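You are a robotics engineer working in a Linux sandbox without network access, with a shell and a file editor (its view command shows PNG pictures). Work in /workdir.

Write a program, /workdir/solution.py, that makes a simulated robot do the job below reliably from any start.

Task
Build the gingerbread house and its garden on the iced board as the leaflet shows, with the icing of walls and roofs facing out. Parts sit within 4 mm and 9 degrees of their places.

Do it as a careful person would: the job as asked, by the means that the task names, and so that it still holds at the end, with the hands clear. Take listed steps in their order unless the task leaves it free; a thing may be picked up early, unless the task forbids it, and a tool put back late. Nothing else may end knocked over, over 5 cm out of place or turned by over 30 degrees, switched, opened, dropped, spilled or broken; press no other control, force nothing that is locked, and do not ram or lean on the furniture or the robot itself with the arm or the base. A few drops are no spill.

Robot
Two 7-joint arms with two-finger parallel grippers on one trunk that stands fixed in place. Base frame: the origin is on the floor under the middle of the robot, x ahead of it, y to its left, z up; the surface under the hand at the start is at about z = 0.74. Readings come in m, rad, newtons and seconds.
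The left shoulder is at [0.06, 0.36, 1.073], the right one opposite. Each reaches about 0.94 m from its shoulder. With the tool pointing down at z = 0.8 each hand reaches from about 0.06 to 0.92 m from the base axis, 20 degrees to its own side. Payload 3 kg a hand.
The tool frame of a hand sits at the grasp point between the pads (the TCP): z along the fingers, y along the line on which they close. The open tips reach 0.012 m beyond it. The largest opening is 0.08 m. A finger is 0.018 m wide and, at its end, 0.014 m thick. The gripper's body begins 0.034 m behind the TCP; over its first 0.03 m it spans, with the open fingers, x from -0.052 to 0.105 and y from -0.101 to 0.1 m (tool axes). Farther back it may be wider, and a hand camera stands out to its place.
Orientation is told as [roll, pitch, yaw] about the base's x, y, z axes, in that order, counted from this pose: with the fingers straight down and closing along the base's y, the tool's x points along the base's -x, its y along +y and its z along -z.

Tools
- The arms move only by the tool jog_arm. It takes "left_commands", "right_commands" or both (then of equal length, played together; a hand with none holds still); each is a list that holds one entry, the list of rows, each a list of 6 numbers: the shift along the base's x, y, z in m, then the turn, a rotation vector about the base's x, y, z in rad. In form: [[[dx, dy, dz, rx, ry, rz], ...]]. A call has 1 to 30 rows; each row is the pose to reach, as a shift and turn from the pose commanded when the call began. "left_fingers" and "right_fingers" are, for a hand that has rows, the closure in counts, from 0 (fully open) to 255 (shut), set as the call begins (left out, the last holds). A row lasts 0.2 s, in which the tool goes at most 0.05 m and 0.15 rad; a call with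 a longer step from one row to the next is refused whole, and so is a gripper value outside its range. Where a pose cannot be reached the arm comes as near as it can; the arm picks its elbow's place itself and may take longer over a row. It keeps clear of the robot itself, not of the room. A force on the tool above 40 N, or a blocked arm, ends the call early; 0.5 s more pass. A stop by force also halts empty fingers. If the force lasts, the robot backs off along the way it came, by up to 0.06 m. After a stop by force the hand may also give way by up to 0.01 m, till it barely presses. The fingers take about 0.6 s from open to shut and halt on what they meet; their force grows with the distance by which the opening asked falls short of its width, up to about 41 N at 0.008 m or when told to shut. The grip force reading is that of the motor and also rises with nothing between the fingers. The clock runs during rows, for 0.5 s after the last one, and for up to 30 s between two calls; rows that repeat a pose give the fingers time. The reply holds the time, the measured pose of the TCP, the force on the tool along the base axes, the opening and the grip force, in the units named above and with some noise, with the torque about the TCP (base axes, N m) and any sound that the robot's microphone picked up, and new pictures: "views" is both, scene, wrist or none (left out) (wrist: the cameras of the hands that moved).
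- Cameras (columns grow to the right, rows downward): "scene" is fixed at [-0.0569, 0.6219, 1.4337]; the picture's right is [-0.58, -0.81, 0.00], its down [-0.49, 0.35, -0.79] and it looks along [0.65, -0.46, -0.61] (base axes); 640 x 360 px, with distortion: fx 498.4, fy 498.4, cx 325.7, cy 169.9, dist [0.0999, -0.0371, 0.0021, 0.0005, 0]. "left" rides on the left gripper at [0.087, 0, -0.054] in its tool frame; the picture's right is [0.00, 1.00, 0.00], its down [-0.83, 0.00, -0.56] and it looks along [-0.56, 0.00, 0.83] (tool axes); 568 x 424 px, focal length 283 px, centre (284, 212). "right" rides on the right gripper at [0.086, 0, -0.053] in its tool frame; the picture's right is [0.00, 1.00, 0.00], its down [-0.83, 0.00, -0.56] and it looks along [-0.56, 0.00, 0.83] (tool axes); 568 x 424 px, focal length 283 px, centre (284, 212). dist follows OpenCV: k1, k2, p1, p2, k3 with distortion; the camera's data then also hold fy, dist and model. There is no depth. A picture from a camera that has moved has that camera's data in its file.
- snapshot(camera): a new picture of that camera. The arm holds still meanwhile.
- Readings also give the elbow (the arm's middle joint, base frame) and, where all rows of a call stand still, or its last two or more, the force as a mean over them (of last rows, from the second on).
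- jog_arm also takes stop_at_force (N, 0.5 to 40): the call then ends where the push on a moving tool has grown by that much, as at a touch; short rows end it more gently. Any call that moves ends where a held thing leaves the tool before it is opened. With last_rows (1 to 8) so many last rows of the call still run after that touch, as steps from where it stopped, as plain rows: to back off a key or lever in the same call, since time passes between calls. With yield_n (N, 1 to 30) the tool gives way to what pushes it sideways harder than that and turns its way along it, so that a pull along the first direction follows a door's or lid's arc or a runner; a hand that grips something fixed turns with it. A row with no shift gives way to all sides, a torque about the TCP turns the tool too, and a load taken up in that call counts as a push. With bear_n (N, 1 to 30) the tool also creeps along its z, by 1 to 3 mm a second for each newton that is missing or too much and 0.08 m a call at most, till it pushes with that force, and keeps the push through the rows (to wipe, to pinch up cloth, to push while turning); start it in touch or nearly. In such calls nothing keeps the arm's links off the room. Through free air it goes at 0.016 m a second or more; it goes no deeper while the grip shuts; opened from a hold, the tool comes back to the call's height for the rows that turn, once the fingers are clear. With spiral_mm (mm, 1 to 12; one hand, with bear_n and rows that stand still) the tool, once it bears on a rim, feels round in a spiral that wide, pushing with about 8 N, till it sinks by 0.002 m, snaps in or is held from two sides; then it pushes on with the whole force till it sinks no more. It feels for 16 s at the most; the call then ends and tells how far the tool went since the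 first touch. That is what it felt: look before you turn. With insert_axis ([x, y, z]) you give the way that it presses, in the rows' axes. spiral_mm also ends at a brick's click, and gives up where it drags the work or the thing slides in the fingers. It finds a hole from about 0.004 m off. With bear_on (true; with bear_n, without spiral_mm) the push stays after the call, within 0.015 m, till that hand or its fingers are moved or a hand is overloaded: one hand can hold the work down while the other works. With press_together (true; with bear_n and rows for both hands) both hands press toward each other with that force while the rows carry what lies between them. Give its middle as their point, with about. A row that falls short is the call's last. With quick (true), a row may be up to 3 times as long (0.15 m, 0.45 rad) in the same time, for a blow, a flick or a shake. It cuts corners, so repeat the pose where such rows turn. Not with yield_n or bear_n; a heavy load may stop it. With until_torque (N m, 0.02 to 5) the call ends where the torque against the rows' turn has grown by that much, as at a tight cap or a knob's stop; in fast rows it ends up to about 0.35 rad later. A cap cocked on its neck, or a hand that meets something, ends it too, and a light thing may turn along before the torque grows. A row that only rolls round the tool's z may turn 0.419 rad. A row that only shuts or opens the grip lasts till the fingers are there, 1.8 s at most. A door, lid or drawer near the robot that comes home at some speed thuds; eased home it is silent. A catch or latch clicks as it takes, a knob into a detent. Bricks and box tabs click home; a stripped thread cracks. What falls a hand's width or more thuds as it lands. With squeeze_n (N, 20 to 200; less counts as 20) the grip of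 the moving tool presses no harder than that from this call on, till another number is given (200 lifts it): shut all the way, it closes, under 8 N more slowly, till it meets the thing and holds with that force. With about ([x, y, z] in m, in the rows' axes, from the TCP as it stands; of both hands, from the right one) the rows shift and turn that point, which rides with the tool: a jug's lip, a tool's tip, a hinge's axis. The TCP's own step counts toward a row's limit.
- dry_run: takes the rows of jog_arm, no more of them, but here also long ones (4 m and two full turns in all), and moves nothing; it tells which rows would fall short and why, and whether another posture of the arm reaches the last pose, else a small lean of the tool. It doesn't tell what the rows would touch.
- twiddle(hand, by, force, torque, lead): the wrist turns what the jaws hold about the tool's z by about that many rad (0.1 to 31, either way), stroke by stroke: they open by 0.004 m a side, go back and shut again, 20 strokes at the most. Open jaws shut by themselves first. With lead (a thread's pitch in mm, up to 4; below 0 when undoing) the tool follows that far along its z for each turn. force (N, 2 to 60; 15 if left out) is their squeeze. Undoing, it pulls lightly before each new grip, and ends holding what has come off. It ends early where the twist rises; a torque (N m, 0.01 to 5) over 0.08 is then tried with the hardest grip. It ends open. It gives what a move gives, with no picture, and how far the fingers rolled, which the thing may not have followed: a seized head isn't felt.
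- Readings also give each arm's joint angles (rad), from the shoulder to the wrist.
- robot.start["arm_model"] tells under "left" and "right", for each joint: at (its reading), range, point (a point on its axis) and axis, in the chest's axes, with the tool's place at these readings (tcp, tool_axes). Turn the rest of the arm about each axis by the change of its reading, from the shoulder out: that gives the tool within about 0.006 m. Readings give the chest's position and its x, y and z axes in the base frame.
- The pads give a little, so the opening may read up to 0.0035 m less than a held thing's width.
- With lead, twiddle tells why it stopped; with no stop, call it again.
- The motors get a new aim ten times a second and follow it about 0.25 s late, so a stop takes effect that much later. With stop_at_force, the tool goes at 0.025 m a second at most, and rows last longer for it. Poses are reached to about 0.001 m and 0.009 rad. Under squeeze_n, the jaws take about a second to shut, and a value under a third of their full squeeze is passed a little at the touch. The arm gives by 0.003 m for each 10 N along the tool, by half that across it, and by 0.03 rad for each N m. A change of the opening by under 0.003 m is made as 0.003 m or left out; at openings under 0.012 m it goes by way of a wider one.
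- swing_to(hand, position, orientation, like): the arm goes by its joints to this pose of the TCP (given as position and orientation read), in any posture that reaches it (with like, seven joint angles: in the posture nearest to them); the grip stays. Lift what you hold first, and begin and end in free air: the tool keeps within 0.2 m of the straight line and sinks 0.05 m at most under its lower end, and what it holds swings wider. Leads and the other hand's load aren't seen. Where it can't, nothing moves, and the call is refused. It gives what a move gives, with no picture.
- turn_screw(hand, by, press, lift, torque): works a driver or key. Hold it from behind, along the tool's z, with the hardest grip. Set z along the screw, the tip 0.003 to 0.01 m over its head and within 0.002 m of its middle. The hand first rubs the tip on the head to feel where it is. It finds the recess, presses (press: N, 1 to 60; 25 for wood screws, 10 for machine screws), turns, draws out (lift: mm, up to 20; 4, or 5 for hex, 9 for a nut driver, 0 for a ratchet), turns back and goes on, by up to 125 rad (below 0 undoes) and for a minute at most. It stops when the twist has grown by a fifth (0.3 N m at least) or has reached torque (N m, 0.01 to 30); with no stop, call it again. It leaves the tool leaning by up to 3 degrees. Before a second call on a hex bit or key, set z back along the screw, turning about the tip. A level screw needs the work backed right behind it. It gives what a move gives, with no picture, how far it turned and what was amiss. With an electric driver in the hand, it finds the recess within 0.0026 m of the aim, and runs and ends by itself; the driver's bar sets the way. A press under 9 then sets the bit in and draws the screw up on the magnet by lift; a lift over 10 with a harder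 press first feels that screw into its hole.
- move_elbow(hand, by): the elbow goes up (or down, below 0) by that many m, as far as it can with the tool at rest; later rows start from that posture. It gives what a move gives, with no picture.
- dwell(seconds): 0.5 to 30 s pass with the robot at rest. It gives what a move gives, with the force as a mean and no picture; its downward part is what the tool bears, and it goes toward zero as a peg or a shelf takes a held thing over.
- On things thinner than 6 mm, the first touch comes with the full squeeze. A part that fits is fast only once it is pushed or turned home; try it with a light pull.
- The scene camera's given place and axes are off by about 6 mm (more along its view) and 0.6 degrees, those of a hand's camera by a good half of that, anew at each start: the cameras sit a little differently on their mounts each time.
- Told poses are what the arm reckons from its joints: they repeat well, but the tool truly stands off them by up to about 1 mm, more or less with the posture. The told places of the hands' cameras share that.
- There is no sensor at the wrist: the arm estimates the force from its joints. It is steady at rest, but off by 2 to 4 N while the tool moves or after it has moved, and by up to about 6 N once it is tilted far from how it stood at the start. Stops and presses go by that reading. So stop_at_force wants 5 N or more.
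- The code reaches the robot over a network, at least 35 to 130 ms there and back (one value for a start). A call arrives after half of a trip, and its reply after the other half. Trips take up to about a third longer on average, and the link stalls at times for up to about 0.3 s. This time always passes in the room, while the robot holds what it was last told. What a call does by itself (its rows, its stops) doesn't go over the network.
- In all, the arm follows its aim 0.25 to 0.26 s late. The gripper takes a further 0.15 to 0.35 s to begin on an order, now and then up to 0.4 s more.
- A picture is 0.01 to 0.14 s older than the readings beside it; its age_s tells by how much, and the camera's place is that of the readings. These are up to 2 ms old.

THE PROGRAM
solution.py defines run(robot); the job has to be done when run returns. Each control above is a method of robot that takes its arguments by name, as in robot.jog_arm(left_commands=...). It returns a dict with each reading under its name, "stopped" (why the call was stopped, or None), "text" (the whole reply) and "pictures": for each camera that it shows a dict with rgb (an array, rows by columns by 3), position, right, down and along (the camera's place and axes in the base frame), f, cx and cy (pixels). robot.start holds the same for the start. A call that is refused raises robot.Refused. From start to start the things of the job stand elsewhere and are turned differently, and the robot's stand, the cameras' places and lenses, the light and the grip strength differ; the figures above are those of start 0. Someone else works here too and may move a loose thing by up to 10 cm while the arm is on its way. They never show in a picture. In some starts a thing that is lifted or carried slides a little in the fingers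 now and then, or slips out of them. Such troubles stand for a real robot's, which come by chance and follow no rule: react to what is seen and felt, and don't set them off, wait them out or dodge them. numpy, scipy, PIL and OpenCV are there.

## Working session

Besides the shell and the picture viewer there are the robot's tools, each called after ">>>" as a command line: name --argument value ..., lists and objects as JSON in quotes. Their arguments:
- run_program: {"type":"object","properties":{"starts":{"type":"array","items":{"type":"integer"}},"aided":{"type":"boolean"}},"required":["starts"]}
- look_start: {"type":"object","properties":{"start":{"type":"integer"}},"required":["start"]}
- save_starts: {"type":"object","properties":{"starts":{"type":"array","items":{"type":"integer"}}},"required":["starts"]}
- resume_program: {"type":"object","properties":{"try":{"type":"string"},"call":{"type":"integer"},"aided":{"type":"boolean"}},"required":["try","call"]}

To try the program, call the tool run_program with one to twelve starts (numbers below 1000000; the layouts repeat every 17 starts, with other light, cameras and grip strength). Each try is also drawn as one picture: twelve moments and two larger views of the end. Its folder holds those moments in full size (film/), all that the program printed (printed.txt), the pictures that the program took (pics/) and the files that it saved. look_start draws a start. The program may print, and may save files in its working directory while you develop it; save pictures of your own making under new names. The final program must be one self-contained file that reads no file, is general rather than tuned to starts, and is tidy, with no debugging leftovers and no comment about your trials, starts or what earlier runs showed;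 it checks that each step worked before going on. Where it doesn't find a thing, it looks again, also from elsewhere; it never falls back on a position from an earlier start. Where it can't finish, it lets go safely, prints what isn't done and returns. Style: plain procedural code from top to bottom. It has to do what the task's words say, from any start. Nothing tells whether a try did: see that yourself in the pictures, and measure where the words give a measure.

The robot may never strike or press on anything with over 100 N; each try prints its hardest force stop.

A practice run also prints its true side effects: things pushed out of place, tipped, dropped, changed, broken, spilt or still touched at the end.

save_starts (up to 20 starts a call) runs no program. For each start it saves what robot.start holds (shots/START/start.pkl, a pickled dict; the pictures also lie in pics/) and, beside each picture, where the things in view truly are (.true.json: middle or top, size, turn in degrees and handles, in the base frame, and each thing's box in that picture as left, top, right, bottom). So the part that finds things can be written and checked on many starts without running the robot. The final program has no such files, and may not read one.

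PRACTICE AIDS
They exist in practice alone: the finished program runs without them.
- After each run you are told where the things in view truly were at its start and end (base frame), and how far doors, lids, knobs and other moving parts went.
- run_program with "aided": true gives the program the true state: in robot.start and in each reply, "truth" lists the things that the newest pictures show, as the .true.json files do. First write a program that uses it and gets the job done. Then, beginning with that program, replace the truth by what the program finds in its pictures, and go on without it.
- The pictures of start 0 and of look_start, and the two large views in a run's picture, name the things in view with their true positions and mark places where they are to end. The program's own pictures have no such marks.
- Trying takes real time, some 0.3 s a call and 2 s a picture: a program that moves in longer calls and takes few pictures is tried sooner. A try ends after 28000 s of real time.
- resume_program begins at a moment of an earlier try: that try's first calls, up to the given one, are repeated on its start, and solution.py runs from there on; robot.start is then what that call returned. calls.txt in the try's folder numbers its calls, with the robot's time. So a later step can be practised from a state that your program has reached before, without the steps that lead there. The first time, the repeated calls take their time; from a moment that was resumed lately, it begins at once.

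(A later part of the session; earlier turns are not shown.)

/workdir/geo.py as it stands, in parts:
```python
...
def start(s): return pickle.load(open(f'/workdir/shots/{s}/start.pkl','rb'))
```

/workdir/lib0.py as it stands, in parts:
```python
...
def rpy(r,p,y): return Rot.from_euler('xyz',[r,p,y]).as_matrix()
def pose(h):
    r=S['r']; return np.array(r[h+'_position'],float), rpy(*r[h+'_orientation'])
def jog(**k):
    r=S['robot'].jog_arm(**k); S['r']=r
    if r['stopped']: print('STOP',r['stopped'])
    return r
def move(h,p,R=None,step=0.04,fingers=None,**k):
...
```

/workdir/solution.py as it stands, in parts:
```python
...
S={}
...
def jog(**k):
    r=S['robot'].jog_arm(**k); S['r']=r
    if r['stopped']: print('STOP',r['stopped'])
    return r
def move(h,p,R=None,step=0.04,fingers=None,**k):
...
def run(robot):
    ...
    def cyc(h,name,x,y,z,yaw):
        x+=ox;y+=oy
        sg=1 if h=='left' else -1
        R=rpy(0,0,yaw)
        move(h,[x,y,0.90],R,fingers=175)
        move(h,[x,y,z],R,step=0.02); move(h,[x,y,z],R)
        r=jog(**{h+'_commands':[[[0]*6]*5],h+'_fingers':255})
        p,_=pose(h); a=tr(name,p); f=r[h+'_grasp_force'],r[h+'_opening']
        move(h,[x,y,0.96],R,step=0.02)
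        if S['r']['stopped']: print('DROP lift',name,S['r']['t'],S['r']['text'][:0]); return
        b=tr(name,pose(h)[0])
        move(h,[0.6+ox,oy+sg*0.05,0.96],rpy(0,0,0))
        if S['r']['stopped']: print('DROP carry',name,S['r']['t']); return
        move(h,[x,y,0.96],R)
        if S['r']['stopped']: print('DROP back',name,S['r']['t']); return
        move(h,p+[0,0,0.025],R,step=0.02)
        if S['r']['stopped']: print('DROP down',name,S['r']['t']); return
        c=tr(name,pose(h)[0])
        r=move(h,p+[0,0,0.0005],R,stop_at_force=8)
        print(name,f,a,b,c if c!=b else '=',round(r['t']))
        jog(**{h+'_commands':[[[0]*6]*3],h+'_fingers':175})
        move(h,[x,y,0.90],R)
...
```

>>> run_program --starts '[0,17,34,51,2,5]' --aided true

```text
start 0: the program ran to its end; ended at 169 s after 89 calls; force stops 2, the hardest at 40 N; side effects: gb tall tip broken; picture: runs/006_start0/film.png
truly, at the start (base frame, m): gingerbread side wall middle [0.68, 0.295, 0.781], turned -90.0 degrees; gingerbread side wall middle [0.68, -0.195, 0.781], turned -90.0 degrees; gingerbread door gable middle [0.755, 0.295, 0.796], turned -90.0 degrees; gingerbread window gable middle [0.755, -0.195, 0.796], turned -90.0 degrees; gingerbread roof middle [0.545, 0.358, 0.75], turned -3.0 degrees; gingerbread roof middle [0.493, -0.23, 0.75], turned -70.0 degrees; gingerbread ridge middle [0.61, 0.295, 0.763], turned -90.0 degrees; gingerbread chimney middle [0.848, 0.258, 0.76], turned -26.0 degrees; gingerbread door middle [0.54, -0.36, 0.769], turned -90.0 degrees; tall fir foot middle [0.68, 0.435, 0.788], turned -90.0 degrees; tall fir tip middle [0.755, 0.435, 0.79], turned -90.0 degrees; short fir foot middle [0.68, -0.335, 0.776], turned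 -90.0 degrees; short fir tip middle [0.755, -0.335, 0.777], turned -90.0 degrees; gingerbread fence middle [0.61, -0.17, 0.764], turned -90.0 degrees; gingerbread fence middle [0.61, -0.28, 0.764], turned -90.0 degrees; gumdrop middle [0.731, 0.493, 0.752], turned 5.0 degrees
truly, at the end (base frame, m): gingerbread side wall middle [0.666, 0.295, 0.779], turned -90.0 degrees; gingerbread side wall middle [0.68, -0.195, 0.781], turned -90.0 degrees; gingerbread door gable middle [0.712, 0.295, 0.772], turned -90.0 degrees; gingerbread window gable middle [0.755, -0.195, 0.796], turned -90.0 degrees; gingerbread roof middle [0.545, 0.358, 0.75], turned -3.0 degrees; gingerbread roof middle [0.493, -0.23, 0.75], turned -70.0 degrees; gingerbread ridge middle [0.61, 0.295, 0.763], turned -90.0 degrees; gingerbread chimney middle [0.848, 0.258, 0.76], turned -26.0 degrees; gingerbread door middle [0.54, -0.36, 0.769], turned -90.0 degrees; tall fir foot middle [0.635, 0.435, 0.75], turned -90.0 degrees; tall fir tip middle [0.714, 0.434, 0.758], turned -90.0 degrees; short fir foot middle [0.68, -0.335, 0.776], turned -90.0 degrees; short fir tip middle [0.755, -0.335, 0.777], turned -90.0 degrees; gingerbread fence middle [0.61, -0.17, 0.764], turned -90.0 degrees; gingerbread fence middle [0.61, -0.28, 0.764], turned -90.0 degrees; gumdrop middle [0.731, 0.493, 0.752], turned 5.0 degrees
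door gable (40.9, 0.0039) ([0, 0, -37], -90.0, 0) ([0, 0, -38], -90.0, 0) = 20
STOP stopped in row 5 (left hand): the force on the tool passed its limit at 40 N (the readings are from after the stop); the commanded pose is now the measured one
wall (32.1, 0.0) ([-12, -1, -36], -90.0, 23) ([-11, 0, -180], -90.0, 23) ([-12, -1, -61], -90.0, 23) 42
tall fir tip (40.9, 0.0044) ([0, -1, -32], -90.0, 0) ([0, -1, -32], -90.0, 0) ([0, 0, -32], -90.0, 0) 62
tall fir foot (40.7, 0.0055) ([0, -1, -33], -90.0, 0) ([0, 0, -32], -90.0, 1) ([0, 0, -33], -90.0, 1) 82
door gable (31.4, 0.0) ([-43, 0, -60], -90.0, 65) ([-42, 0, -188], -90.0, 65) ([-43, 0, -86], -90.0, 65) 104
STOP stopped in row 5 (left hand): the force on the tool passed its limit at 40 N (the readings are from after the stop); the commanded pose is now the measured one
wall (30.6, 0.0) ([-12, 0, -36], -90.0, 23) ([-11, 0, -181], -90.0, 23) ([-12, 1, -62], -90.0, 23) 125
tall fir tip (41.2, 0.0044) ([0, 0, -30], -90.0, 0) ([0, 0, -30], -90.0, 0) ([-1, -1, -31], -90.0, 0) 146
tall fir foot (29.5, 0.0) ([-45, 0, -70], -90.0, 99) ([-44, -1, -209], -90.0, 99) ([-45, 0, -95], -90.0, 99) 166

start 17: the program ran to its end; ended at 168 s after 89 calls; force stops 0; side effects: none; picture: runs/006_start17/film.png
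truly, at the start (base frame, m): gingerbread side wall middle [0.68, 0.295, 0.781], turned -90.0 degrees; gingerbread side wall middle [0.68, -0.195, 0.781], turned -90.0 degrees; gingerbread door gable middle [0.755, 0.295, 0.796], turned -90.0 degrees; gingerbread window gable middle [0.755, -0.195, 0.796], turned -90.0 degrees; gingerbread roof middle [0.545, 0.358, 0.75], turned -3.0 degrees; gingerbread roof middle [0.493, -0.23, 0.75], turned -70.0 degrees; gingerbread ridge middle [0.61, 0.295, 0.763], turned -90.0 degrees; gingerbread chimney middle [0.848, 0.258, 0.76], turned -26.0 degrees; gingerbread door middle [0.54, -0.36, 0.769], turned -90.0 degrees; tall fir foot middle [0.68, 0.435, 0.788], turned -90.0 degrees; tall fir tip middle [0.755, 0.435, 0.79], turned -90.0 degrees; short fir foot middle [0.68, -0.335, 0.776], turned -90.0 degrees; short fir tip middle [0.755, -0.335, 0.777], turned -90.0 degrees; gingerbread fence middle [0.61, -0.17, 0.764], turned -90.0 degrees; gingerbread fence middle [0.61, -0.28, 0.764], turned -90.0 degrees; gumdrop middle [0.633, -0.372, 0.752], turned 31.0 degrees
truly, at the end (base frame, m): gingerbread side wall middle [0.648, 0.295, 0.756], turned -90.0 degrees; gingerbread side wall middle [0.68, -0.195, 0.781], turned -90.0 degrees; gingerbread door gable middle [0.708, 0.296, 0.757], turned -90.0 degrees; gingerbread window gable middle [0.755, -0.195, 0.796], turned -90.0 degrees; gingerbread roof middle [0.545, 0.358, 0.75], turned -3.0 degrees; gingerbread roof middle [0.493, -0.23, 0.75], turned -70.0 degrees; gingerbread ridge middle [0.604, 0.295, 0.763], turned -90.0 degrees; gingerbread chimney middle [0.848, 0.258, 0.76], turned -26.0 degrees; gingerbread door middle [0.54, -0.36, 0.769], turned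 -90.0 degrees; tall fir foot middle [0.679, 0.435, 0.788], turned -90.0 degrees; tall fir tip middle [0.801, 0.434, 0.749], turned -90.0 degrees; short fir foot middle [0.68, -0.335, 0.776], turned -90.0 degrees; short fir tip middle [0.755, -0.335, 0.777], turned -90.0 degrees; gingerbread fence middle [0.61, -0.17, 0.764], turned -90.0 degrees; gingerbread fence middle [0.61, -0.28, 0.764], turned -90.0 degrees; gumdrop middle [0.731, 0.493, 0.752], turned 5.0 degrees
door gable (43.9, 0.0042) ([0, 0, -38], -90.0, 0) ([0, 0, -38], -90.0, 1) ([0, 0, -38], -90.0, 0) 20
wall (43.8, 0.0038) ([0, 0, -33], -90.0, 0) ([0, 0, -33], -90.0, 0) ([0, 0, -33], -91.0, 0) 42
tall fir tip (44.0, 0.0046) ([-1, 0, -32], -90.0, 0) ([0, -1, -32], -90.0, 0) ([0, 0, -32], -90.0, 0) 64
tall fir foot (44.4, 0.0053) ([0, -1, -32], -90.0, 0) ([0, 0, -32], -90.0, 0) ([0, -1, -33], -90.0, 0) 84
door gable (44.0, 0.004) ([0, 1, -37], -90.0, 0) ([0, 2, -37], -90.0, 0) = 104
wall (34.4, 0.0) ([-32, -1, -59], -90.0, 87) ([-33, 0, -204], -90.0, 87) ([-32, 0, -83], -90.0, 87) 125
tall fir tip (44.3, 0.0046) ([0, -1, -30], -90.0, 0) ([1, 0, -30], -90.0, 1) ([0, -1, -31], -90.0, 0) 146
tall fir foot (44.4, 0.0053) ([0, -1, -32], -90.0, 0) ([0, -1, -32], -90.0, 0) ([0, 0, -32], -90.0, 1) 166

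start 34: the program ran to its end; ended at 166 s after 89 calls; force stops 1, the hardest at 40 N; side effects: none; picture: runs/006_start34/film.png
truly, at the start (base frame, m): gingerbread side wall middle [0.68, 0.295, 0.781], turned -90.0 degrees; gingerbread side wall middle [0.68, -0.195, 0.781], turned -90.0 degrees; gingerbread door gable middle [0.755, 0.295, 0.796], turned -90.0 degrees; gingerbread window gable middle [0.755, -0.195, 0.796], turned -90.0 degrees; gingerbread roof middle [0.545, 0.358, 0.75], turned -3.0 degrees; gingerbread roof middle [0.493, -0.23, 0.75], turned -70.0 degrees; gingerbread ridge middle [0.61, 0.295, 0.763], turned -90.0 degrees; gingerbread chimney middle [0.848, 0.258, 0.76], turned -26.0 degrees; gingerbread door middle [0.54, -0.36, 0.769], turned -90.0 degrees; tall fir foot middle [0.68, 0.435, 0.788], turned -90.0 degrees; tall fir tip middle [0.755, 0.435, 0.79], turned -90.0 degrees; short fir foot middle [0.68, -0.335, 0.776], turned -90.0 degrees; short fir tip middle [0.755, -0.335, 0.777], turned -90.0 degrees; gingerbread fence middle [0.61, -0.17, 0.764], turned -90.0 degrees; gingerbread fence middle [0.61, -0.28, 0.764], turned -90.0 degrees; gumdrop middle [0.731, 0.493, 0.752], turned 5.0 degrees
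truly, at the end (base frame, m): gingerbread side wall middle [0.71, 0.433, 0.759], turned -104.0 degrees; gingerbread side wall middle [0.68, -0.195, 0.781], turned -90.0 degrees; gingerbread door gable middle [0.708, 0.295, 0.754], turned -90.0 degrees; gingerbread window gable middle [0.755, -0.195, 0.796], turned -90.0 degrees; gingerbread roof middle [0.545, 0.358, 0.75], turned -3.0 degrees; gingerbread roof middle [0.493, -0.23, 0.75], turned -70.0 degrees; gingerbread ridge middle [0.61, 0.295, 0.763], turned -90.0 degrees; gingerbread chimney middle [0.848, 0.258, 0.76], turned -26.0 degrees; gingerbread door middle [0.54, -0.36, 0.769], turned -90.0 degrees; tall fir foot middle [0.63, 0.439, 0.75], turned -78.0 degrees; tall fir tip middle [0.775, 0.435, 0.786], turned -90.0 degrees; short fir foot middle [0.68, -0.335, 0.776], turned -90.0 degrees; short fir tip middle [0.755, -0.335, 0.777], turned -90.0 degrees; gingerbread fence middle [0.61, -0.17, 0.764], turned -90.0 degrees; gingerbread fence middle [0.61, -0.28, 0.764], turned -90.0 degrees; gumdrop middle [0.728, 0.498, 0.752], turned 6.0 degrees
door gable (37.1, 0.0044) ([0, 0, -37], -90.0, 0) ([0, 0, -37], -90.0, 0) ([0, 0, -37], -90.0, 1) 20
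STOP stopped in row 5 (left hand): the force on the tool passed its limit at 40 N (the readings are from after the stop); the commanded pose is now the measured one
wall (28.6, 0.0) ([-12, 0, -36], -90.0, 23) ([-12, 0, -180], -90.0, 23) ([-12, 0, -60], -90.0, 23) 40
tall fir tip (28.4, 0.0) ([17, 1, -28], -90.0, 25) ([17, -1, -172], -90.0, 25) ([18, 0, -54], -90.0, 25) 60
tall fir foot (28.7, 0.0) ([-50, 4, -70], -78.0, 98) ([-50, 4, -211], -78.0, 98) ([-50, 3, -94], -78.0, 98) 80
door gable (28.4, 0.0) ([-46, 0, -79], -90.0, 90) ([-47, 0, -205], -90.0, 90) ([-46, -1, -104], -90.0, 90) 101
wall (28.3, 0.0) ([30, 138, -56], -104.0, 84) ([30, 138, -201], -104.0, 84) ([31, 138, -81], -104.0, 84) 121
tall fir tip (28.7, 0.0) ([20, 0, -34], -90.0, 29) ([20, -1, -174], -90.0, 29) ([20, -1, -59], -90.0, 29) 142
tall fir foot (28.5, 0.0) ([-50, 5, -70], -78.0, 98) ([-50, 4, -210], -78.0, 98) ([-50, 6, -95], -78.0, 98) 163

start 51: the program ran to its end; ended at 164 s after 89 calls; force stops 4, the hardest at 40 N; side effects: gb front broken; picture: runs/006_start51/film.png
truly, at the start (base frame, m): gingerbread side wall middle [0.68, 0.295, 0.781], turned -90.0 degrees; gingerbread side wall middle [0.68, -0.195, 0.781], turned -90.0 degrees; gingerbread door gable middle [0.755, 0.295, 0.796], turned -90.0 degrees; gingerbread window gable middle [0.755, -0.195, 0.796], turned -90.0 degrees; gingerbread roof middle [0.545, 0.358, 0.75], turned -3.0 degrees; gingerbread roof middle [0.493, -0.23, 0.75], turned -70.0 degrees; gingerbread ridge middle [0.61, 0.295, 0.763], turned -90.0 degrees; gingerbread chimney middle [0.848, 0.258, 0.76], turned -26.0 degrees; gingerbread door middle [0.54, -0.36, 0.769], turned -90.0 degrees; tall fir foot middle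 [0.68, 0.435, 0.788], turned -90.0 degrees; tall fir tip middle [0.755, 0.435, 0.79], turned -90.0 degrees; short fir foot middle [0.68, -0.335, 0.776], turned -90.0 degrees; short fir tip middle [0.755, -0.335, 0.777], turned -90.0 degrees; gingerbread fence middle [0.61, -0.17, 0.764], turned -90.0 degrees; gingerbread fence middle [0.61, -0.28, 0.764], turned -90.0 degrees; gumdrop middle [0.731, 0.493, 0.752], turned 5.0 degrees
truly, at the end (base frame, m): gingerbread side wall middle [0.667, 0.295, 0.779], turned -90.0 degrees; gingerbread side wall middle [0.68, -0.195, 0.781], turned -90.0 degrees; gingerbread door gable middle [0.713, 0.296, 0.773], turned -90.0 degrees; gingerbread window gable middle [0.755, -0.195, 0.796], turned -90.0 degrees; gingerbread roof middle [0.545, 0.358, 0.75], turned -3.0 degrees; gingerbread roof middle [0.493, -0.23, 0.75], turned -70.0 degrees; gingerbread ridge middle [0.61, 0.295, 0.763], turned -90.0 degrees; gingerbread chimney middle [0.848, 0.258, 0.76], turned -26.0 degrees; gingerbread door middle [0.54, -0.36, 0.769], turned -90.0 degrees; tall fir foot middle [0.68, 0.435, 0.788], turned -90.0 degrees; tall fir tip middle [0.801, 0.434, 0.749], turned -90.0 degrees; short fir foot middle [0.68, -0.335, 0.776], turned -90.0 degrees; short fir tip middle [0.755, -0.335, 0.777], turned -90.0 degrees; gingerbread fence middle [0.61, -0.17, 0.764], turned -90.0 degrees; gingerbread fence middle [0.61, -0.28, 0.764], turned -90.0 degrees; gumdrop middle [0.731, 0.493, 0.752], turned 5.0 degrees
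door gable (34.0, 0.0042) ([0, 0, -37], -90.0, 0) ([0, 0, -37], -90.0, 0) ([0, 1, -38], -90.0, 1) 20
STOP stopped in row 5 (left hand): the force on the tool passed its limit at 40 N (the readings are from after the stop); the commanded pose is now the measured one
STOP stopped in row 1 (left hand): the force on the tool passed its limit at 40 N (the readings are from after the stop); the commanded pose is now the measured one
wall (25.0, 0.0) ([-12, 0, -47], -90.0, 23) ([-11, 0, -180], -90.0, 23) ([-12, 0, -71], -90.0, 23) 41
tall fir tip (34.4, 0.0046) ([0, -1, -31], -90.0, 0) ([-1, -1, -31], -90.0, 1) ([0, -1, -31], -91.0, 0) 60
tall fir foot (34.5, 0.0055) ([0, 0, -33], -90.0, 0) ([0, -1, -33], -90.0, 0) = 80
door gable (23.5, 0.0) ([-42, 1, -60], -90.0, 64) ([-41, 0, -186], -90.0, 64) ([-42, 1, -85], -90.0, 64) 102
STOP stopped in row 5 (left hand): the force on the tool passed its limit at 40 N (the readings are from after the stop); the commanded pose is now the measured one
STOP stopped in row 1 (left hand): the force on the tool passed its limit at 40 N (the readings are from after the stop); the commanded pose is now the measured one
wall (25.8, 0.0) ([-14, 0, -46], -90.0, 23) ([-12, 0, -180], -90.0, 23) ([-14, 1, -72], -90.0, 23) 121
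tall fir tip (26.6, 0.0) ([46, -1, -71], -90.0, 99) ([46, -1, -211], -90.0, 99) ([48, 0, -95], -90.0, 99) 142
tall fir foot (33.3, 0.0055) ([0, 0, -31], -90.0, 0) ([0, -1, -32], -90.0, 0) ([0, -1, -31], -90.0, 0) 161

start 2: the program ran to its end; ended at 161 s after 89 calls; force stops 0; side effects: gb front broken; gb tall foot broken; picture: runs/006_start2/film.png
truly, at the start (base frame, m): gingerbread side wall middle [0.68, 0.345, 0.781], turned -90.0 degrees; gingerbread side wall middle [0.68, -0.145, 0.781], turned -90.0 degrees; gingerbread door gable middle [0.755, 0.345, 0.796], turned -90.0 degrees; gingerbread window gable middle [0.755, -0.145, 0.796], turned -90.0 degrees; gingerbread roof middle [0.514, 0.424, 0.75], turned -45.0 degrees; gingerbread roof middle [0.49, -0.202, 0.75], turned -125.0 degrees; gingerbread ridge middle [0.61, 0.345, 0.763], turned -90.0 degrees; gingerbread chimney middle [0.901, 0.401, 0.76], turned -15.0 degrees; gingerbread door middle [0.54, -0.31, 0.769], turned -90.0 degrees; tall fir foot middle [0.68, 0.485, 0.788], turned -90.0 degrees; tall fir tip middle [0.755, 0.485, 0.79], turned -90.0 degrees; short fir foot middle [0.68, -0.285, 0.776], turned -90.0 degrees; short fir tip middle [0.755, -0.285, 0.777], turned -90.0 degrees; gingerbread fence middle [0.61, -0.12, 0.764], turned -90.0 degrees; gingerbread fence middle [0.61, -0.23, 0.764], turned -90.0 degrees; gumdrop middle [0.532, 0.554, 0.752], turned -95.0 degrees
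truly, at the end (base frame, m): gingerbread side wall middle [0.65, 0.346, 0.754], turned -90.0 degrees; gingerbread side wall middle [0.68, -0.145, 0.781], turned -90.0 degrees; gingerbread door gable middle [0.708, 0.344, 0.757], turned -90.0 degrees; gingerbread window gable middle [0.755, -0.145, 0.796], turned -90.0 degrees; gingerbread roof middle [0.514, 0.424, 0.75], turned -45.0 degrees; gingerbread roof middle [0.49, -0.202, 0.75], turned -125.0 degrees; gingerbread ridge middle [0.605, 0.345, 0.762], turned -90.0 degrees; gingerbread chimney middle [0.901, 0.401, 0.76], turned -15.0 degrees; gingerbread door middle [0.54, -0.31, 0.769], turned -90.0 degrees; tall fir foot middle [0.641, 0.485, 0.75], turned -90.0 degrees; tall fir tip middle [0.755, 0.485, 0.79], turned -90.0 degrees; short fir foot middle [0.68, -0.285, 0.776], turned -90.0 degrees; short fir tip middle [0.755, -0.285, 0.777], turned -90.0 degrees; gingerbread fence middle [0.61, -0.12, 0.764], turned -90.0 degrees; gingerbread fence middle [0.61, -0.23, 0.764], turned -90.0 degrees; gumdrop middle [0.532, 0.554, 0.752], turned -95.0 degrees
door gable (37.7, 0.0041) ([0, 1, -39], -90.0, 0) ([0, 0, -38], -90.0, 0) ([0, 0, -39], -91.0, 0) 20
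wall (37.4, 0.0043) ([0, -1, -34], -90.0, 0) ([0, -1, -34], -90.0, 0) ([1, 0, -34], -91.0, 0) 39
tall fir tip (38.0, 0.0053) ([0, -1, -32], -90.0, 0) ([1, -1, -32], -90.0, 0) ([0, 0, -31], -91.0, 0) 59
tall fir foot (38.3, 0.0048) ([0, 0, -32], -90.0, 0) ([0, 1, -33], -90.0, 0) ([0, 0, -33], -91.0, 0) 79
door gable (38.2, 0.0037) ([0, 1, -37], -90.0, 0) ([0, 0, -38], -90.0, 0) ([0, 0, -38], -90.0, 1) 98
wall (29.3, 0.0) ([-30, 1, -61], -90.0, 90) ([-30, 0, -206], -90.0, 90) ([-31, 2, -87], -90.0, 90) 118
tall fir tip (38.0, 0.0053) ([0, 0, -29], -90.0, 0) ([1, 0, -29], -90.0, 0) ([1, 0, -30], -90.0, 0) 138
tall fir foot (37.7, 0.0046) ([0, 0, -32], -90.0, 0) ([1, 0, -33], -90.0, 0) ([0, 0, -31], -91.0, 0) 158

start 5: the program ran to its end; ended at 172 s after 89 calls; force stops 0; side effects: gb wall l broken; picture: runs/006_start5/film.png
truly, at the start (base frame, m): gingerbread side wall middle [0.68, 0.245, 0.781], turned -90.0 degrees; gingerbread side wall middle [0.68, -0.245, 0.781], turned -90.0 degrees; gingerbread door gable middle [0.755, 0.245, 0.796], turned -90.0 degrees; gingerbread window gable middle [0.755, -0.245, 0.796], turned -90.0 degrees; gingerbread roof middle [0.492, 0.261, 0.75], turned -33.0 degrees; gingerbread roof middle [0.481, -0.249, 0.75], turned 166.0 degrees; gingerbread ridge middle [0.61, 0.245, 0.763], turned -90.0 degrees; gingerbread chimney middle [0.835, 0.345, 0.76], turned 43.0 degrees; gingerbread door middle [0.54, -0.41, 0.769], turned -90.0 degrees; tall fir foot middle [0.68, 0.385, 0.788], turned -90.0 degrees; tall fir tip middle [0.755, 0.385, 0.79], turned -90.0 degrees; short fir foot middle [0.68, -0.385, 0.776], turned -90.0 degrees; short fir tip middle [0.755, -0.385, 0.777], turned -90.0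 degrees; gingerbread fence middle [0.61, -0.22, 0.764], turned -90.0 degrees; gingerbread fence middle [0.61, -0.33, 0.764], turned -90.0 degrees; gumdrop middle [0.439, 0.41, 0.752], turned -3.0 degrees
truly, at the end (base frame, m): gingerbread side wall middle [0.712, 0.246, 0.754], turned -90.0 degrees; gingerbread side wall middle [0.68, -0.245, 0.781], turned -90.0 degrees; gingerbread door gable middle [0.755, 0.246, 0.796], turned -90.0 degrees; gingerbread window gable middle [0.755, -0.245, 0.796], turned -90.0 degrees; gingerbread roof middle [0.492, 0.261, 0.75], turned -33.0 degrees; gingerbread roof middle [0.481, -0.249, 0.75], turned 166.0 degrees; gingerbread ridge middle [0.61, 0.245, 0.763], turned -90.0 degrees; gingerbread chimney middle [0.835, 0.345, 0.76], turned 43.0 degrees; gingerbread door middle [0.54, -0.41, 0.769], turned -90.0 degrees; tall fir foot middle [0.627, 0.473, 0.742], turned -82.0 degrees; tall fir tip middle [0.799, 0.384, 0.749], turned -90.0 degrees; short fir foot middle [0.68, -0.385, 0.776], turned -90.0 degrees; short fir tip middle [0.755, -0.385, 0.777], turned -90.0 degrees; gingerbread fence middle [0.61, -0.22, 0.764], turned -90.0 degrees; gingerbread fence middle [0.61, -0.33, 0.764], turned -90.0 degrees; gumdrop middle [0.439, 0.41, 0.752], turned -3.0 degrees
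door gable (43.5, 0.005) ([0, 1, -37], -90.0, 0) ([0, 1, -37], -90.0, 0) = 20
wall (44.5, 0.0032) ([0, 1, -34], -90.0, 0) ([0, 0, -34], -90.0, 0) ([0, 0, -35], -90.0, 0) 41
tall fir tip (44.1, 0.0043) ([0, 0, -30], -90.0, 0) ([0, 0, -30], -90.0, 0) ([1, 0, -30], -90.0, 0) 61
tall fir foot (44.6, 0.004) ([0, -1, -32], -90.0, 0) ([0, -1, -31], -90.0, 0) = 83
door gable (43.7, 0.005) ([0, 2, -37], -90.0, 0) ([0, 1, -37], -90.0, 0) ([0, 2, -37], -90.0, 0) 105
wall (33.9, 0.0) ([32, 1, -61], -90.0, 90) ([31, 1, -206], -90.0, 90) ([31, 1, -86], -90.0, 90) 127
tall fir tip (44.2, 0.0043) ([0, 0, -29], -90.0, 0) ([0, 0, -29], -90.0, 0) ([0, 0, -30], -90.0, 1) 147
tall fir foot (30.4, 0.0) ([-52, 88, -78], -82.0, 90) ([-52, 88, -218], -82.0, 90) ([-51, 88, -103], -82.0, 90) 169
```

```bash
cd /workdir; python3 - <<'E'
s=open('solution.py').read()
s=s.replace("""    if r['stopped']: print('STOP',r['stopped'])
""","""    if r['stopped']: print('STOP',r['stopped'][:70])
    S['n']=S.get('n',0)+1
    p=np.array(r['left_position'])
    for a,b in zip(S.get('tr',r['truth']),r['truth']):
        if a['name']==b['name'] and abs(a['tilt']-b['tilt'])>2:
            print('  EVENT call',S['n'],r['t'],b['name'],b['centre'],b['tilt'],'tcp',p,r['left_opening'],np.round(k['left_commands'][0][-1],3),[x for x in r['text'].split('\\n') if 'sound' in x or 'hear' in x])
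    S['tr']=r['truth']
""")
s=s.replace("print(name,f,a,b,c if c!=b else '=',round(r['t']))","print(name,f,S['n'])")
open('solution.py','w').write(s)
E
```

```text
(no output)
```

>>> run_program --starts '[5]' --aided true

```text
start 5: the program ran to its end; ended at 167 s after 89 calls; force stops 0; side effects: gb wall l broken; gb tall foot broken; picture: runs/007_start5/film.png
truly, at the start (base frame, m): gingerbread side wall middle [0.68, 0.245, 0.781], turned -90.0 degrees; gingerbread side wall middle [0.68, -0.245, 0.781], turned -90.0 degrees; gingerbread door gable middle [0.755, 0.245, 0.796], turned -90.0 degrees; gingerbread window gable middle [0.755, -0.245, 0.796], turned -90.0 degrees; gingerbread roof middle [0.492, 0.261, 0.75], turned -33.0 degrees; gingerbread roof middle [0.481, -0.249, 0.75], turned 166.0 degrees; gingerbread ridge middle [0.61, 0.245, 0.763], turned -90.0 degrees; gingerbread chimney middle [0.835, 0.345, 0.76], turned 43.0 degrees; gingerbread door middle [0.54, -0.41, 0.769], turned -90.0 degrees; tall fir foot middle [0.68, 0.385, 0.788], turned -90.0 degrees; tall fir tip middle [0.755, 0.385, 0.79], turned -90.0 degrees; short fir foot middle [0.68, -0.385, 0.776], turned -90.0 degrees; short fir tip middle [0.755, -0.385, 0.777], turned -90.0 degrees; gingerbread fence middle [0.61, -0.22, 0.764], turned -90.0 degrees; gingerbread fence middle [0.61, -0.33, 0.764], turned -90.0 degrees; gumdrop middle [0.439, 0.41, 0.752], turned -3.0 degrees
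truly, at the end (base frame, m): gingerbread side wall middle [0.645, 0.247, 0.754], turned -93.0 degrees; gingerbread side wall middle [0.68, -0.245, 0.781], turned -90.0 degrees; gingerbread door gable middle [0.806, 0.246, 0.749], turned -90.0 degrees; gingerbread window gable middle [0.755, -0.245, 0.796], turned -90.0 degrees; gingerbread roof middle [0.49, 0.262, 0.75], turned -31.0 degrees; gingerbread roof middle [0.481, -0.249, 0.75], turned 166.0 degrees; gingerbread ridge middle [0.57, 0.248, 0.743], turned -96.0 degrees; gingerbread chimney middle [0.835, 0.345, 0.76], turned 43.0 degrees; gingerbread door middle [0.54, -0.41, 0.769], turned -90.0 degrees; tall fir foot middle [0.68, 0.386, 0.788], turned -90.0 degrees; tall fir tip middle [0.754, 0.385, 0.79], turned -90.0 degrees; short fir foot middle [0.68, -0.385, 0.776], turned -90.0 degrees; short fir tip middle [0.755, -0.385, 0.777], turned -90.0 degrees; gingerbread fence middle [0.61, -0.22, 0.764], turned -90.0 degrees; gingerbread fence middle [0.61, -0.33, 0.764], turned -90.0 degrees; gumdrop middle [0.439, 0.41, 0.752], turned -3.0 degrees
door gable (43.3, 0.005) 10
wall (44.2, 0.0032) 21
tall fir tip (44.2, 0.0043) 32
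tall fir foot (44.6, 0.004) 43
door gable (44.2, 0.005) 54
  EVENT call 55 103.7 gingerbread door gable [0.759, 0.245, 0.796] 6 tcp [0.7541 0.2448 0.8327] 0.0248 [0 0 0 0 0 0] []
  EVENT call 56 104.9 gingerbread door gable [0.806, 0.246, 0.749] 98 tcp [0.7552 0.246  0.901 ] 0.0248 [ 0.001  0.     0.067 -0.    -0.005  0.   ] []
wall (43.7, 0.0029) 65
  EVENT call 66 123.8 gingerbread side wall [0.674, 0.246, 0.781] 8 tcp [0.6794 0.2457 0.8163] 0.0248 [0 0 0 0 0 0] []
  EVENT call 67 125.1 gingerbread side wall [0.645, 0.247, 0.754] 90 tcp [0.6798 0.2446 0.8997] 0.0248 [ 0.001 -0.001  0.084  0.002 -0.004  0.005] []
  EVENT call 67 125.1 gingerbread ridge [0.57, 0.248, 0.743] 90 tcp [0.6798 0.2446 0.8997] 0.0248 [ 0.001 -0.001  0.084  0.002 -0.004  0.005] []
tall fir tip (44.2, 0.0043) 76
tall fir foot (44.0, 0.004) 87
```

```bash
cd /workdir; cat lib0.py > solution.py; cat >> solution.py <<'E'
def run(robot):
    S['robot']=robot; S['r']=robot.start
    H=np.pi/2
    g=[t for t in robot.start['truth'] if 'door gable' in t['name']][0]['centre']
    ox,oy=g[0]-0.755,g[1]-0.295
    def tr(h,i):
        t=S['r']['truth'][i]; p,R=pose(h)
        return np.r_[R.T@(np.array(t['centre'])-p)*1000,t['tilt']]
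    out=[]
    def cyc(h,i,z,k):
        t=robot.start['truth'][i]; x,y,_=t['centre']
        sg=1 if h=='left' else -1
        R=rpy(0,0,-sg*H)
        move(h,[x,y,0.90],R,fingers=175)
        move(h,[x,y,z+0.01],R,step=0.02); move(h,[x,y,z],R,step=0.004)
        r=jog(**{h+'_commands':[[[0]*6]*5],h+'_fingers':255},squeeze_n=20)
        a=tr(h,i); t0=r['t']
        for j,(p,RR) in enumerate([([x,y,0.96],R),([0.6+ox,oy+sg*0.05,0.96],rpy(0,0,0)),([0.55,sg*0.2,1.0],R),([0.6+ox,oy+sg*0.05,0.96],rpy(0,0,0)),([0.5+0.06*k+ox,oy+sg*0.56,0.96],R),([0.5+0.06*k+ox,oy+sg*0.56,z+0.02],R)]):
            r=move(h,p,RR)
            b=tr(h,i)
            if r['stopped'] or np.abs(b-a).max()>1.9: print(' ',t['name'],'move',j,'dt',round(r['t']-t0,1),'t',r['t'],np.round(b-a,1),r[h+'_opening'],r['text'].count('thud'))
            a=b
            if r['stopped']: break
        jog(**{h+'_commands':[[[0]*6]*3],h+'_fingers':175})
        move(h,pose(h)[0]*[1,1,0]+[0,0,0.92])
    move('right',[0.5,-0.35,1.05])
    for k,(i,z) in enumerate([(2,0.833),(0,0.813),(6,0.777),(10,0.82),(9,0.82)]): cyc('left',i,z,k)
    move('left',[0.5,0.35,1.05])
    for k,(i,z) in enumerate([(3,0.833),(1,0.813),(13,0.777),(14,0.777),(8,0.785)]): cyc('right',i,z,k)
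E
```

```text
(no output)
```

>>> run_program --starts '[0,22,36,44,59]' --aided true

```text
start 0: the program ran to its end; ended at 273 s after 120 calls; force stops 0; side effects: none; picture: runs/008_start0/film.png
truly, at the start (base frame, m): gingerbread side wall middle [0.68, 0.295, 0.781], turned -90.0 degrees; gingerbread side wall middle [0.68, -0.195, 0.781], turned -90.0 degrees; gingerbread door gable middle [0.755, 0.295, 0.796], turned -90.0 degrees; gingerbread window gable middle [0.755, -0.195, 0.796], turned -90.0 degrees; gingerbread roof middle [0.545, 0.358, 0.75], turned -3.0 degrees; gingerbread roof middle [0.493, -0.23, 0.75], turned -70.0 degrees; gingerbread ridge middle [0.61, 0.295, 0.763], turned -90.0 degrees; gingerbread chimney middle [0.848, 0.258, 0.76], turned -26.0 degrees; gingerbread door middle [0.54, -0.36, 0.769], turned -90.0 degrees; tall fir foot middle [0.68, 0.435, 0.788], turned -90.0 degrees; tall fir tip middle [0.755, 0.435, 0.79], turned -90.0 degrees; short fir foot middle [0.68, -0.335, 0.776], turned -90.0 degrees; short fir tip middle [0.755, -0.335, 0.777], turned -90.0 degrees; gingerbread fence middle [0.61, -0.17, 0.764], turned -90.0 degrees; gingerbread fence middle [0.61, -0.28, 0.764], turned -90.0 degrees; gumdrop middle [0.731, 0.493, 0.752], turned 5.0 degrees
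truly, at the end (base frame, m): gingerbread side wall middle [0.56, 0.583, 0.777], turned -91.0 degrees; gingerbread side wall middle [0.559, -0.556, 0.777], turned -90.0 degrees; gingerbread door gable middle [0.448, 0.565, 0.743], turned -90.0 degrees; gingerbread window gable middle [0.512, -0.474, 0.792], turned -101.0 degrees; gingerbread roof middle [0.545, 0.358, 0.75], turned -3.0 degrees; gingerbread roof middle [0.493, -0.23, 0.75], turned -70.0 degrees; gingerbread ridge middle [0.62, 0.555, 0.759], turned -91.0 degrees; gingerbread chimney middle [0.848, 0.258, 0.76], turned -26.0 degrees; gingerbread door middle [0.769, -0.558, 0.743], turned -91.0 degrees; tall fir foot middle [0.74, 0.571, 0.784], turned -90.0 degrees; tall fir tip middle [0.691, 0.383, 0.755], turned -66.0 degrees; short fir foot middle [0.68, -0.335, 0.776], turned -90.0 degrees; short fir tip middle [0.755, -0.335, 0.777], turned -90.0 degrees; gingerbread fence middle [0.596, -0.554, 0.743], turned -90.0 degrees; gingerbread fence middle [0.679, -0.551, 0.76], turned -88.0 degrees; gumdrop middle [0.731, 0.493, 0.752], turned 5.0 degrees
  gingerbread ridge move 2 dt 7.6 t 70.0 [-0.1  0.7 -3.7  1. ] 0.0053 0
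  gingerbread ridge move 4 dt 14.1 t 76.5 [ 0.5 -0.1 -4.5  0. ] 0.0051 0
  gingerbread ridge move 5 dt 15.6 t 78.0 [0.9 0.  0.2 5. ] 0.0051 0
STOP stopped in row 11 (left hand): the held thing left the tool; the commanded pose is now the measured one
  tall fir tip move 4 dt 14.0 t 103.5 [  68.8    6.6 -174.3   97. ] 0.0007 1
STOP stopped in row 13 (right hand): the held thing left the tool; the commanded pose is now the measured one
  gingerbread window gable move 4 dt 13.6 t 158.9 [  85.6  -12.1 -126.7    5. ] 0.0007 1
  gingerbread fence move 3 dt 11.1 t 236.4 [ 1.   0.1 -5.9  1. ] 0.0055 0

start 22: the program ran to its end; ended at 266 s after 122 calls; force stops 0; side effects: none; picture: runs/008_start22/film.png
truly, at the start (base frame, m): gingerbread side wall middle [0.68, 0.245, 0.781], turned -90.0 degrees; gingerbread side wall middle [0.68, -0.245, 0.781], turned -90.0 degrees; gingerbread door gable middle [0.755, 0.245, 0.796], turned -90.0 degrees; gingerbread window gable middle [0.755, -0.245, 0.796], turned -90.0 degrees; gingerbread roof middle [0.492, 0.261, 0.75], turned -33.0 degrees; gingerbread roof middle [0.481, -0.249, 0.75], turned 166.0 degrees; gingerbread ridge middle [0.61, 0.245, 0.763], turned -90.0 degrees; gingerbread chimney middle [0.835, 0.345, 0.76], turned 43.0 degrees; gingerbread door middle [0.54, -0.41, 0.769], turned -90.0 degrees; tall fir foot middle [0.68, 0.385, 0.788], turned -90.0 degrees; tall fir tip middle [0.755, 0.385, 0.79], turned -90.0 degrees; short fir foot middle [0.68, -0.385, 0.776], turned -90.0 degrees; short fir tip middle [0.755, -0.385, 0.777], turned -90.0 degrees; gingerbread fence middle [0.61, -0.22, 0.764], turned -90.0 degrees; gingerbread fence middle [0.61, -0.33, 0.764],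 turned -90.0 degrees; gumdrop middle [0.439, 0.41, 0.752], turned -3.0 degrees
truly, at the end (base frame, m): gingerbread side wall middle [0.54, 0.499, 0.743], turned -94.0 degrees; gingerbread side wall middle [0.563, -0.604, 0.777], turned -88.0 degrees; gingerbread door gable middle [0.442, 0.496, 0.743], turned -90.0 degrees; gingerbread window gable middle [0.499, -0.626, 0.792], turned -90.0 degrees; gingerbread roof middle [0.492, 0.261, 0.75], turned -33.0 degrees; gingerbread roof middle [0.481, -0.249, 0.75], turned 166.0 degrees; gingerbread ridge middle [0.62, 0.511, 0.759], turned -90.0 degrees; gingerbread chimney middle [0.835, 0.345, 0.76], turned 43.0 degrees; gingerbread door middle [0.737, -0.644, 0.752], turned 119.0 degrees; tall fir foot middle [0.74, 0.51, 0.784], turned -90.0 degrees; tall fir tip middle [0.681, 0.509, 0.786], turned -90.0 degrees; short fir foot middle [0.68, -0.385, 0.776], turned -90.0 degrees; short fir tip middle [0.755, -0.385, 0.777], turned -90.0 degrees; gingerbread fence middle [0.619, -0.608, 0.76], turned -91.0 degrees; gingerbread fence middle [0.682, -0.606, 0.76], turned -90.0 degrees; gumdrop middle [0.439, 0.41, 0.752], turned -3.0 degrees

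start 36: the program ran to its end; ended at 265 s after 122 calls; force stops 0; side effects: none; picture: runs/008_start36/film.png
truly, at the start (base frame, m): gingerbread side wall middle [0.68, 0.345, 0.781], turned -90.0 degrees; gingerbread side wall middle [0.68, -0.145, 0.781], turned -90.0 degrees; gingerbread door gable middle [0.755, 0.345, 0.796], turned -90.0 degrees; gingerbread window gable middle [0.755, -0.145, 0.796], turned -90.0 degrees; gingerbread roof middle [0.514, 0.424, 0.75], turned -45.0 degrees; gingerbread roof middle [0.49, -0.202, 0.75], turned -125.0 degrees; gingerbread ridge middle [0.61, 0.345, 0.763], turned -90.0 degrees; gingerbread chimney middle [0.901, 0.401, 0.76], turned -15.0 degrees; gingerbread door middle [0.54, -0.31, 0.769], turned -90.0 degrees; tall fir foot middle [0.68, 0.485, 0.788], turned -90.0 degrees; tall fir tip middle [0.755, 0.485, 0.79], turned -90.0 degrees; short fir foot middle [0.68, -0.285, 0.776], turned -90.0 degrees; short fir tip middle [0.755, -0.285, 0.777], turned -90.0 degrees; gingerbread fence middle [0.61, -0.12, 0.764], turned -90.0 degrees; gingerbread fence middle [0.61, -0.23, 0.764], turned -90.0 degrees; gumdrop middle [0.532, 0.554, 0.752], turned -95.0 degrees
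truly, at the end (base frame, m): gingerbread side wall middle [0.561, 0.613, 0.777], turned -89.0 degrees; gingerbread side wall middle [0.563, -0.504, 0.777], turned -89.0 degrees; gingerbread door gable middle [0.5, 0.626, 0.792], turned -90.0 degrees; gingerbread window gable middle [0.5, -0.51, 0.792], turned -90.0 degrees; gingerbread roof middle [0.514, 0.424, 0.75], turned -45.0 degrees; gingerbread roof middle [0.49, -0.202, 0.75], turned -125.0 degrees; gingerbread ridge middle [0.619, 0.609, 0.759], turned -90.0 degrees; gingerbread chimney middle [0.901, 0.401, 0.76], turned -15.0 degrees; gingerbread door middle [0.74, -0.482, 0.752], turned -180.0 degrees; tall fir foot middle [0.738, 0.61, 0.784], turned -90.0 degrees; tall fir tip middle [0.68, 0.61, 0.786], turned -90.0 degrees; short fir foot middle [0.68, -0.285, 0.776], turned -90.0 degrees; short fir tip middle [0.755, -0.285, 0.777], turned -90.0 degrees; gingerbread fence middle [0.62, -0.51, 0.76], turned -90.0 degrees; gingerbread fence middle [0.68, -0.511, 0.76], turned -90.0 degrees; gumdrop middle [0.532, 0.554, 0.752], turned -95.0 degrees

start 44: the program ran to its end; ended at 253 s after 117 calls; force stops 0; side effects: none; picture: runs/008_start44/film.png
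truly, at the start (base frame, m): gingerbread side wall middle [0.63, 0.245, 0.781], turned -90.0 degrees; gingerbread side wall middle [0.63, -0.245, 0.781], turned -90.0 degrees; gingerbread door gable middle [0.705, 0.245, 0.796], turned -90.0 degrees; gingerbread window gable middle [0.705, -0.245, 0.796], turned -90.0 degrees; gingerbread roof middle [0.401, 0.235, 0.75], turned -6.0 degrees; gingerbread roof middle [0.445, -0.286, 0.75], turned -1.0 degrees; gingerbread ridge middle [0.56, 0.245, 0.763], turned -90.0 degrees; gingerbread chimney middle [0.493, 0.386, 0.76], turned 21.0 degrees; gingerbread door middle [0.49, -0.41, 0.769], turned -90.0 degrees; tall fir foot middle [0.63, 0.385, 0.788], turned -90.0 degrees; tall fir tip middle [0.705, 0.385, 0.79], turned -90.0 degrees; short fir foot middle [0.63, -0.385, 0.776], turned -90.0 degrees; short fir tip middle [0.705, -0.385, 0.777], turned -90.0 degrees; gingerbread fence middle [0.56, -0.22, 0.764], turned -90.0 degrees; gingerbread fence middle [0.56, -0.33, 0.764], turned -90.0 degrees; gumdrop middle [0.416, 0.35, 0.752], turned -137.0 degrees
truly, at the end (base frame, m): gingerbread side wall middle [0.551, 0.51, 0.75], turned -90.0 degrees; gingerbread side wall middle [0.511, -0.619, 0.777], turned -91.0 degrees; gingerbread door gable middle [0.504, 0.519, 0.743], turned -94.0 degrees; gingerbread window gable middle [0.704, -0.262, 0.796], turned -90.0 degrees; gingerbread roof middle [0.401, 0.235, 0.75], turned -6.0 degrees; gingerbread roof middle [0.445, -0.286, 0.75], turned -1.0 degrees; gingerbread ridge middle [0.603, 0.508, 0.747], turned -91.0 degrees; gingerbread chimney middle [0.493, 0.386, 0.76], turned 21.0 degrees; gingerbread door middle [0.689, -0.611, 0.765], turned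 -89.0 degrees; tall fir foot middle [0.689, 0.509, 0.784], turned -90.0 degrees; tall fir tip middle [0.63, 0.511, 0.786], turned -90.0 degrees; short fir foot middle [0.63, -0.385, 0.776], turned -90.0 degrees; short fir tip middle [0.705, -0.385, 0.777], turned -90.0 degrees; gingerbread fence middle [0.575, -0.611, 0.76], turned -98.0 degrees; gingerbread fence middle [0.629, -0.61, 0.76], turned -90.0 degrees; gumdrop middle [0.416, 0.35, 0.752], turned -137.0 degrees
  gingerbread side wall move 0 dt 1.6 t 36.9 [-0.4  0.3 -4.6  0. ] 0.0056 0
STOP stopped in row 4 (right hand): the held thing left the tool; the commanded pose is now the measured one
  gingerbread window gable move 0 dt 1.4 t 143.1 [ -15.9    0.7 -107.8    0. ] 0.0 0
  gingerbread fence move 2 dt 7.6 t 184.6 [-0.6  0.8 -2.2  0. ] 0.0063 0

start 59: the program ran to its end; ended at 272 s after 122 calls; force stops 0; side effects: none; picture: runs/008_start59/film.png
truly, at the start (base frame, m): gingerbread side wall middle [0.68, 0.295, 0.781], turned -90.0 degrees; gingerbread side wall middle [0.68, -0.195, 0.781], turned -90.0 degrees; gingerbread door gable middle [0.755, 0.295, 0.796], turned -90.0 degrees; gingerbread window gable middle [0.755, -0.195, 0.796], turned -90.0 degrees; gingerbread roof middle [0.506, 0.313, 0.75], turned 98.0 degrees; gingerbread roof middle [0.517, -0.238, 0.75], turned 16.0 degrees; gingerbread ridge middle [0.61, 0.295, 0.763], turned -90.0 degrees; gingerbread chimney middle [0.578, 0.496, 0.76], turned 37.0 degrees; gingerbread door middle [0.54, -0.36, 0.769], turned -90.0 degrees; tall fir foot middle [0.68, 0.435, 0.788], turned -90.0 degrees; tall fir tip middle [0.755, 0.435, 0.79], turned -90.0 degrees; short fir foot middle [0.68, -0.335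, 0.776], turned -90.0 degrees; short fir tip middle [0.755, -0.335, 0.777], turned -90.0 degrees; gingerbread fence middle [0.61, -0.17, 0.764], turned -90.0 degrees; gingerbread fence middle [0.61, -0.28, 0.764], turned -90.0 degrees; gumdrop middle [0.62, 0.439, 0.752], turned 90.0 degrees
truly, at the end (base frame, m): gingerbread side wall middle [0.56, 0.555, 0.777], turned -92.0 degrees; gingerbread side wall middle [0.598, -0.547, 0.743], turned -89.0 degrees; gingerbread door gable middle [0.499, 0.584, 0.792], turned -90.0 degrees; gingerbread window gable middle [0.5, -0.587, 0.792], turned -90.0 degrees; gingerbread roof middle [0.506, 0.313, 0.75], turned 98.0 degrees; gingerbread roof middle [0.517, -0.238, 0.75], turned 16.0 degrees; gingerbread ridge middle [0.595, 0.563, 0.743], turned -91.0 degrees; gingerbread chimney middle [0.559, 0.477, 0.76], turned 33.0 degrees; gingerbread door middle [0.741, -0.564, 0.765], turned -90.0 degrees; tall fir foot middle [0.74, 0.643, 0.765], turned 90.0 degrees; tall fir tip middle [0.639, 0.537, 0.743], turned -14.0 degrees; short fir foot middle [0.68, -0.335, 0.776], turned -90.0 degrees; short fir tip middle [0.755, -0.335, 0.777], turned -90.0 degrees; gingerbread fence middle [0.648, -0.56, 0.748], turned -88.0 degrees; gingerbread fence middle [0.681, -0.557, 0.76], turned -90.0 degrees; gumdrop middle [0.62, 0.439, 0.752], turned 90.0 degrees
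```

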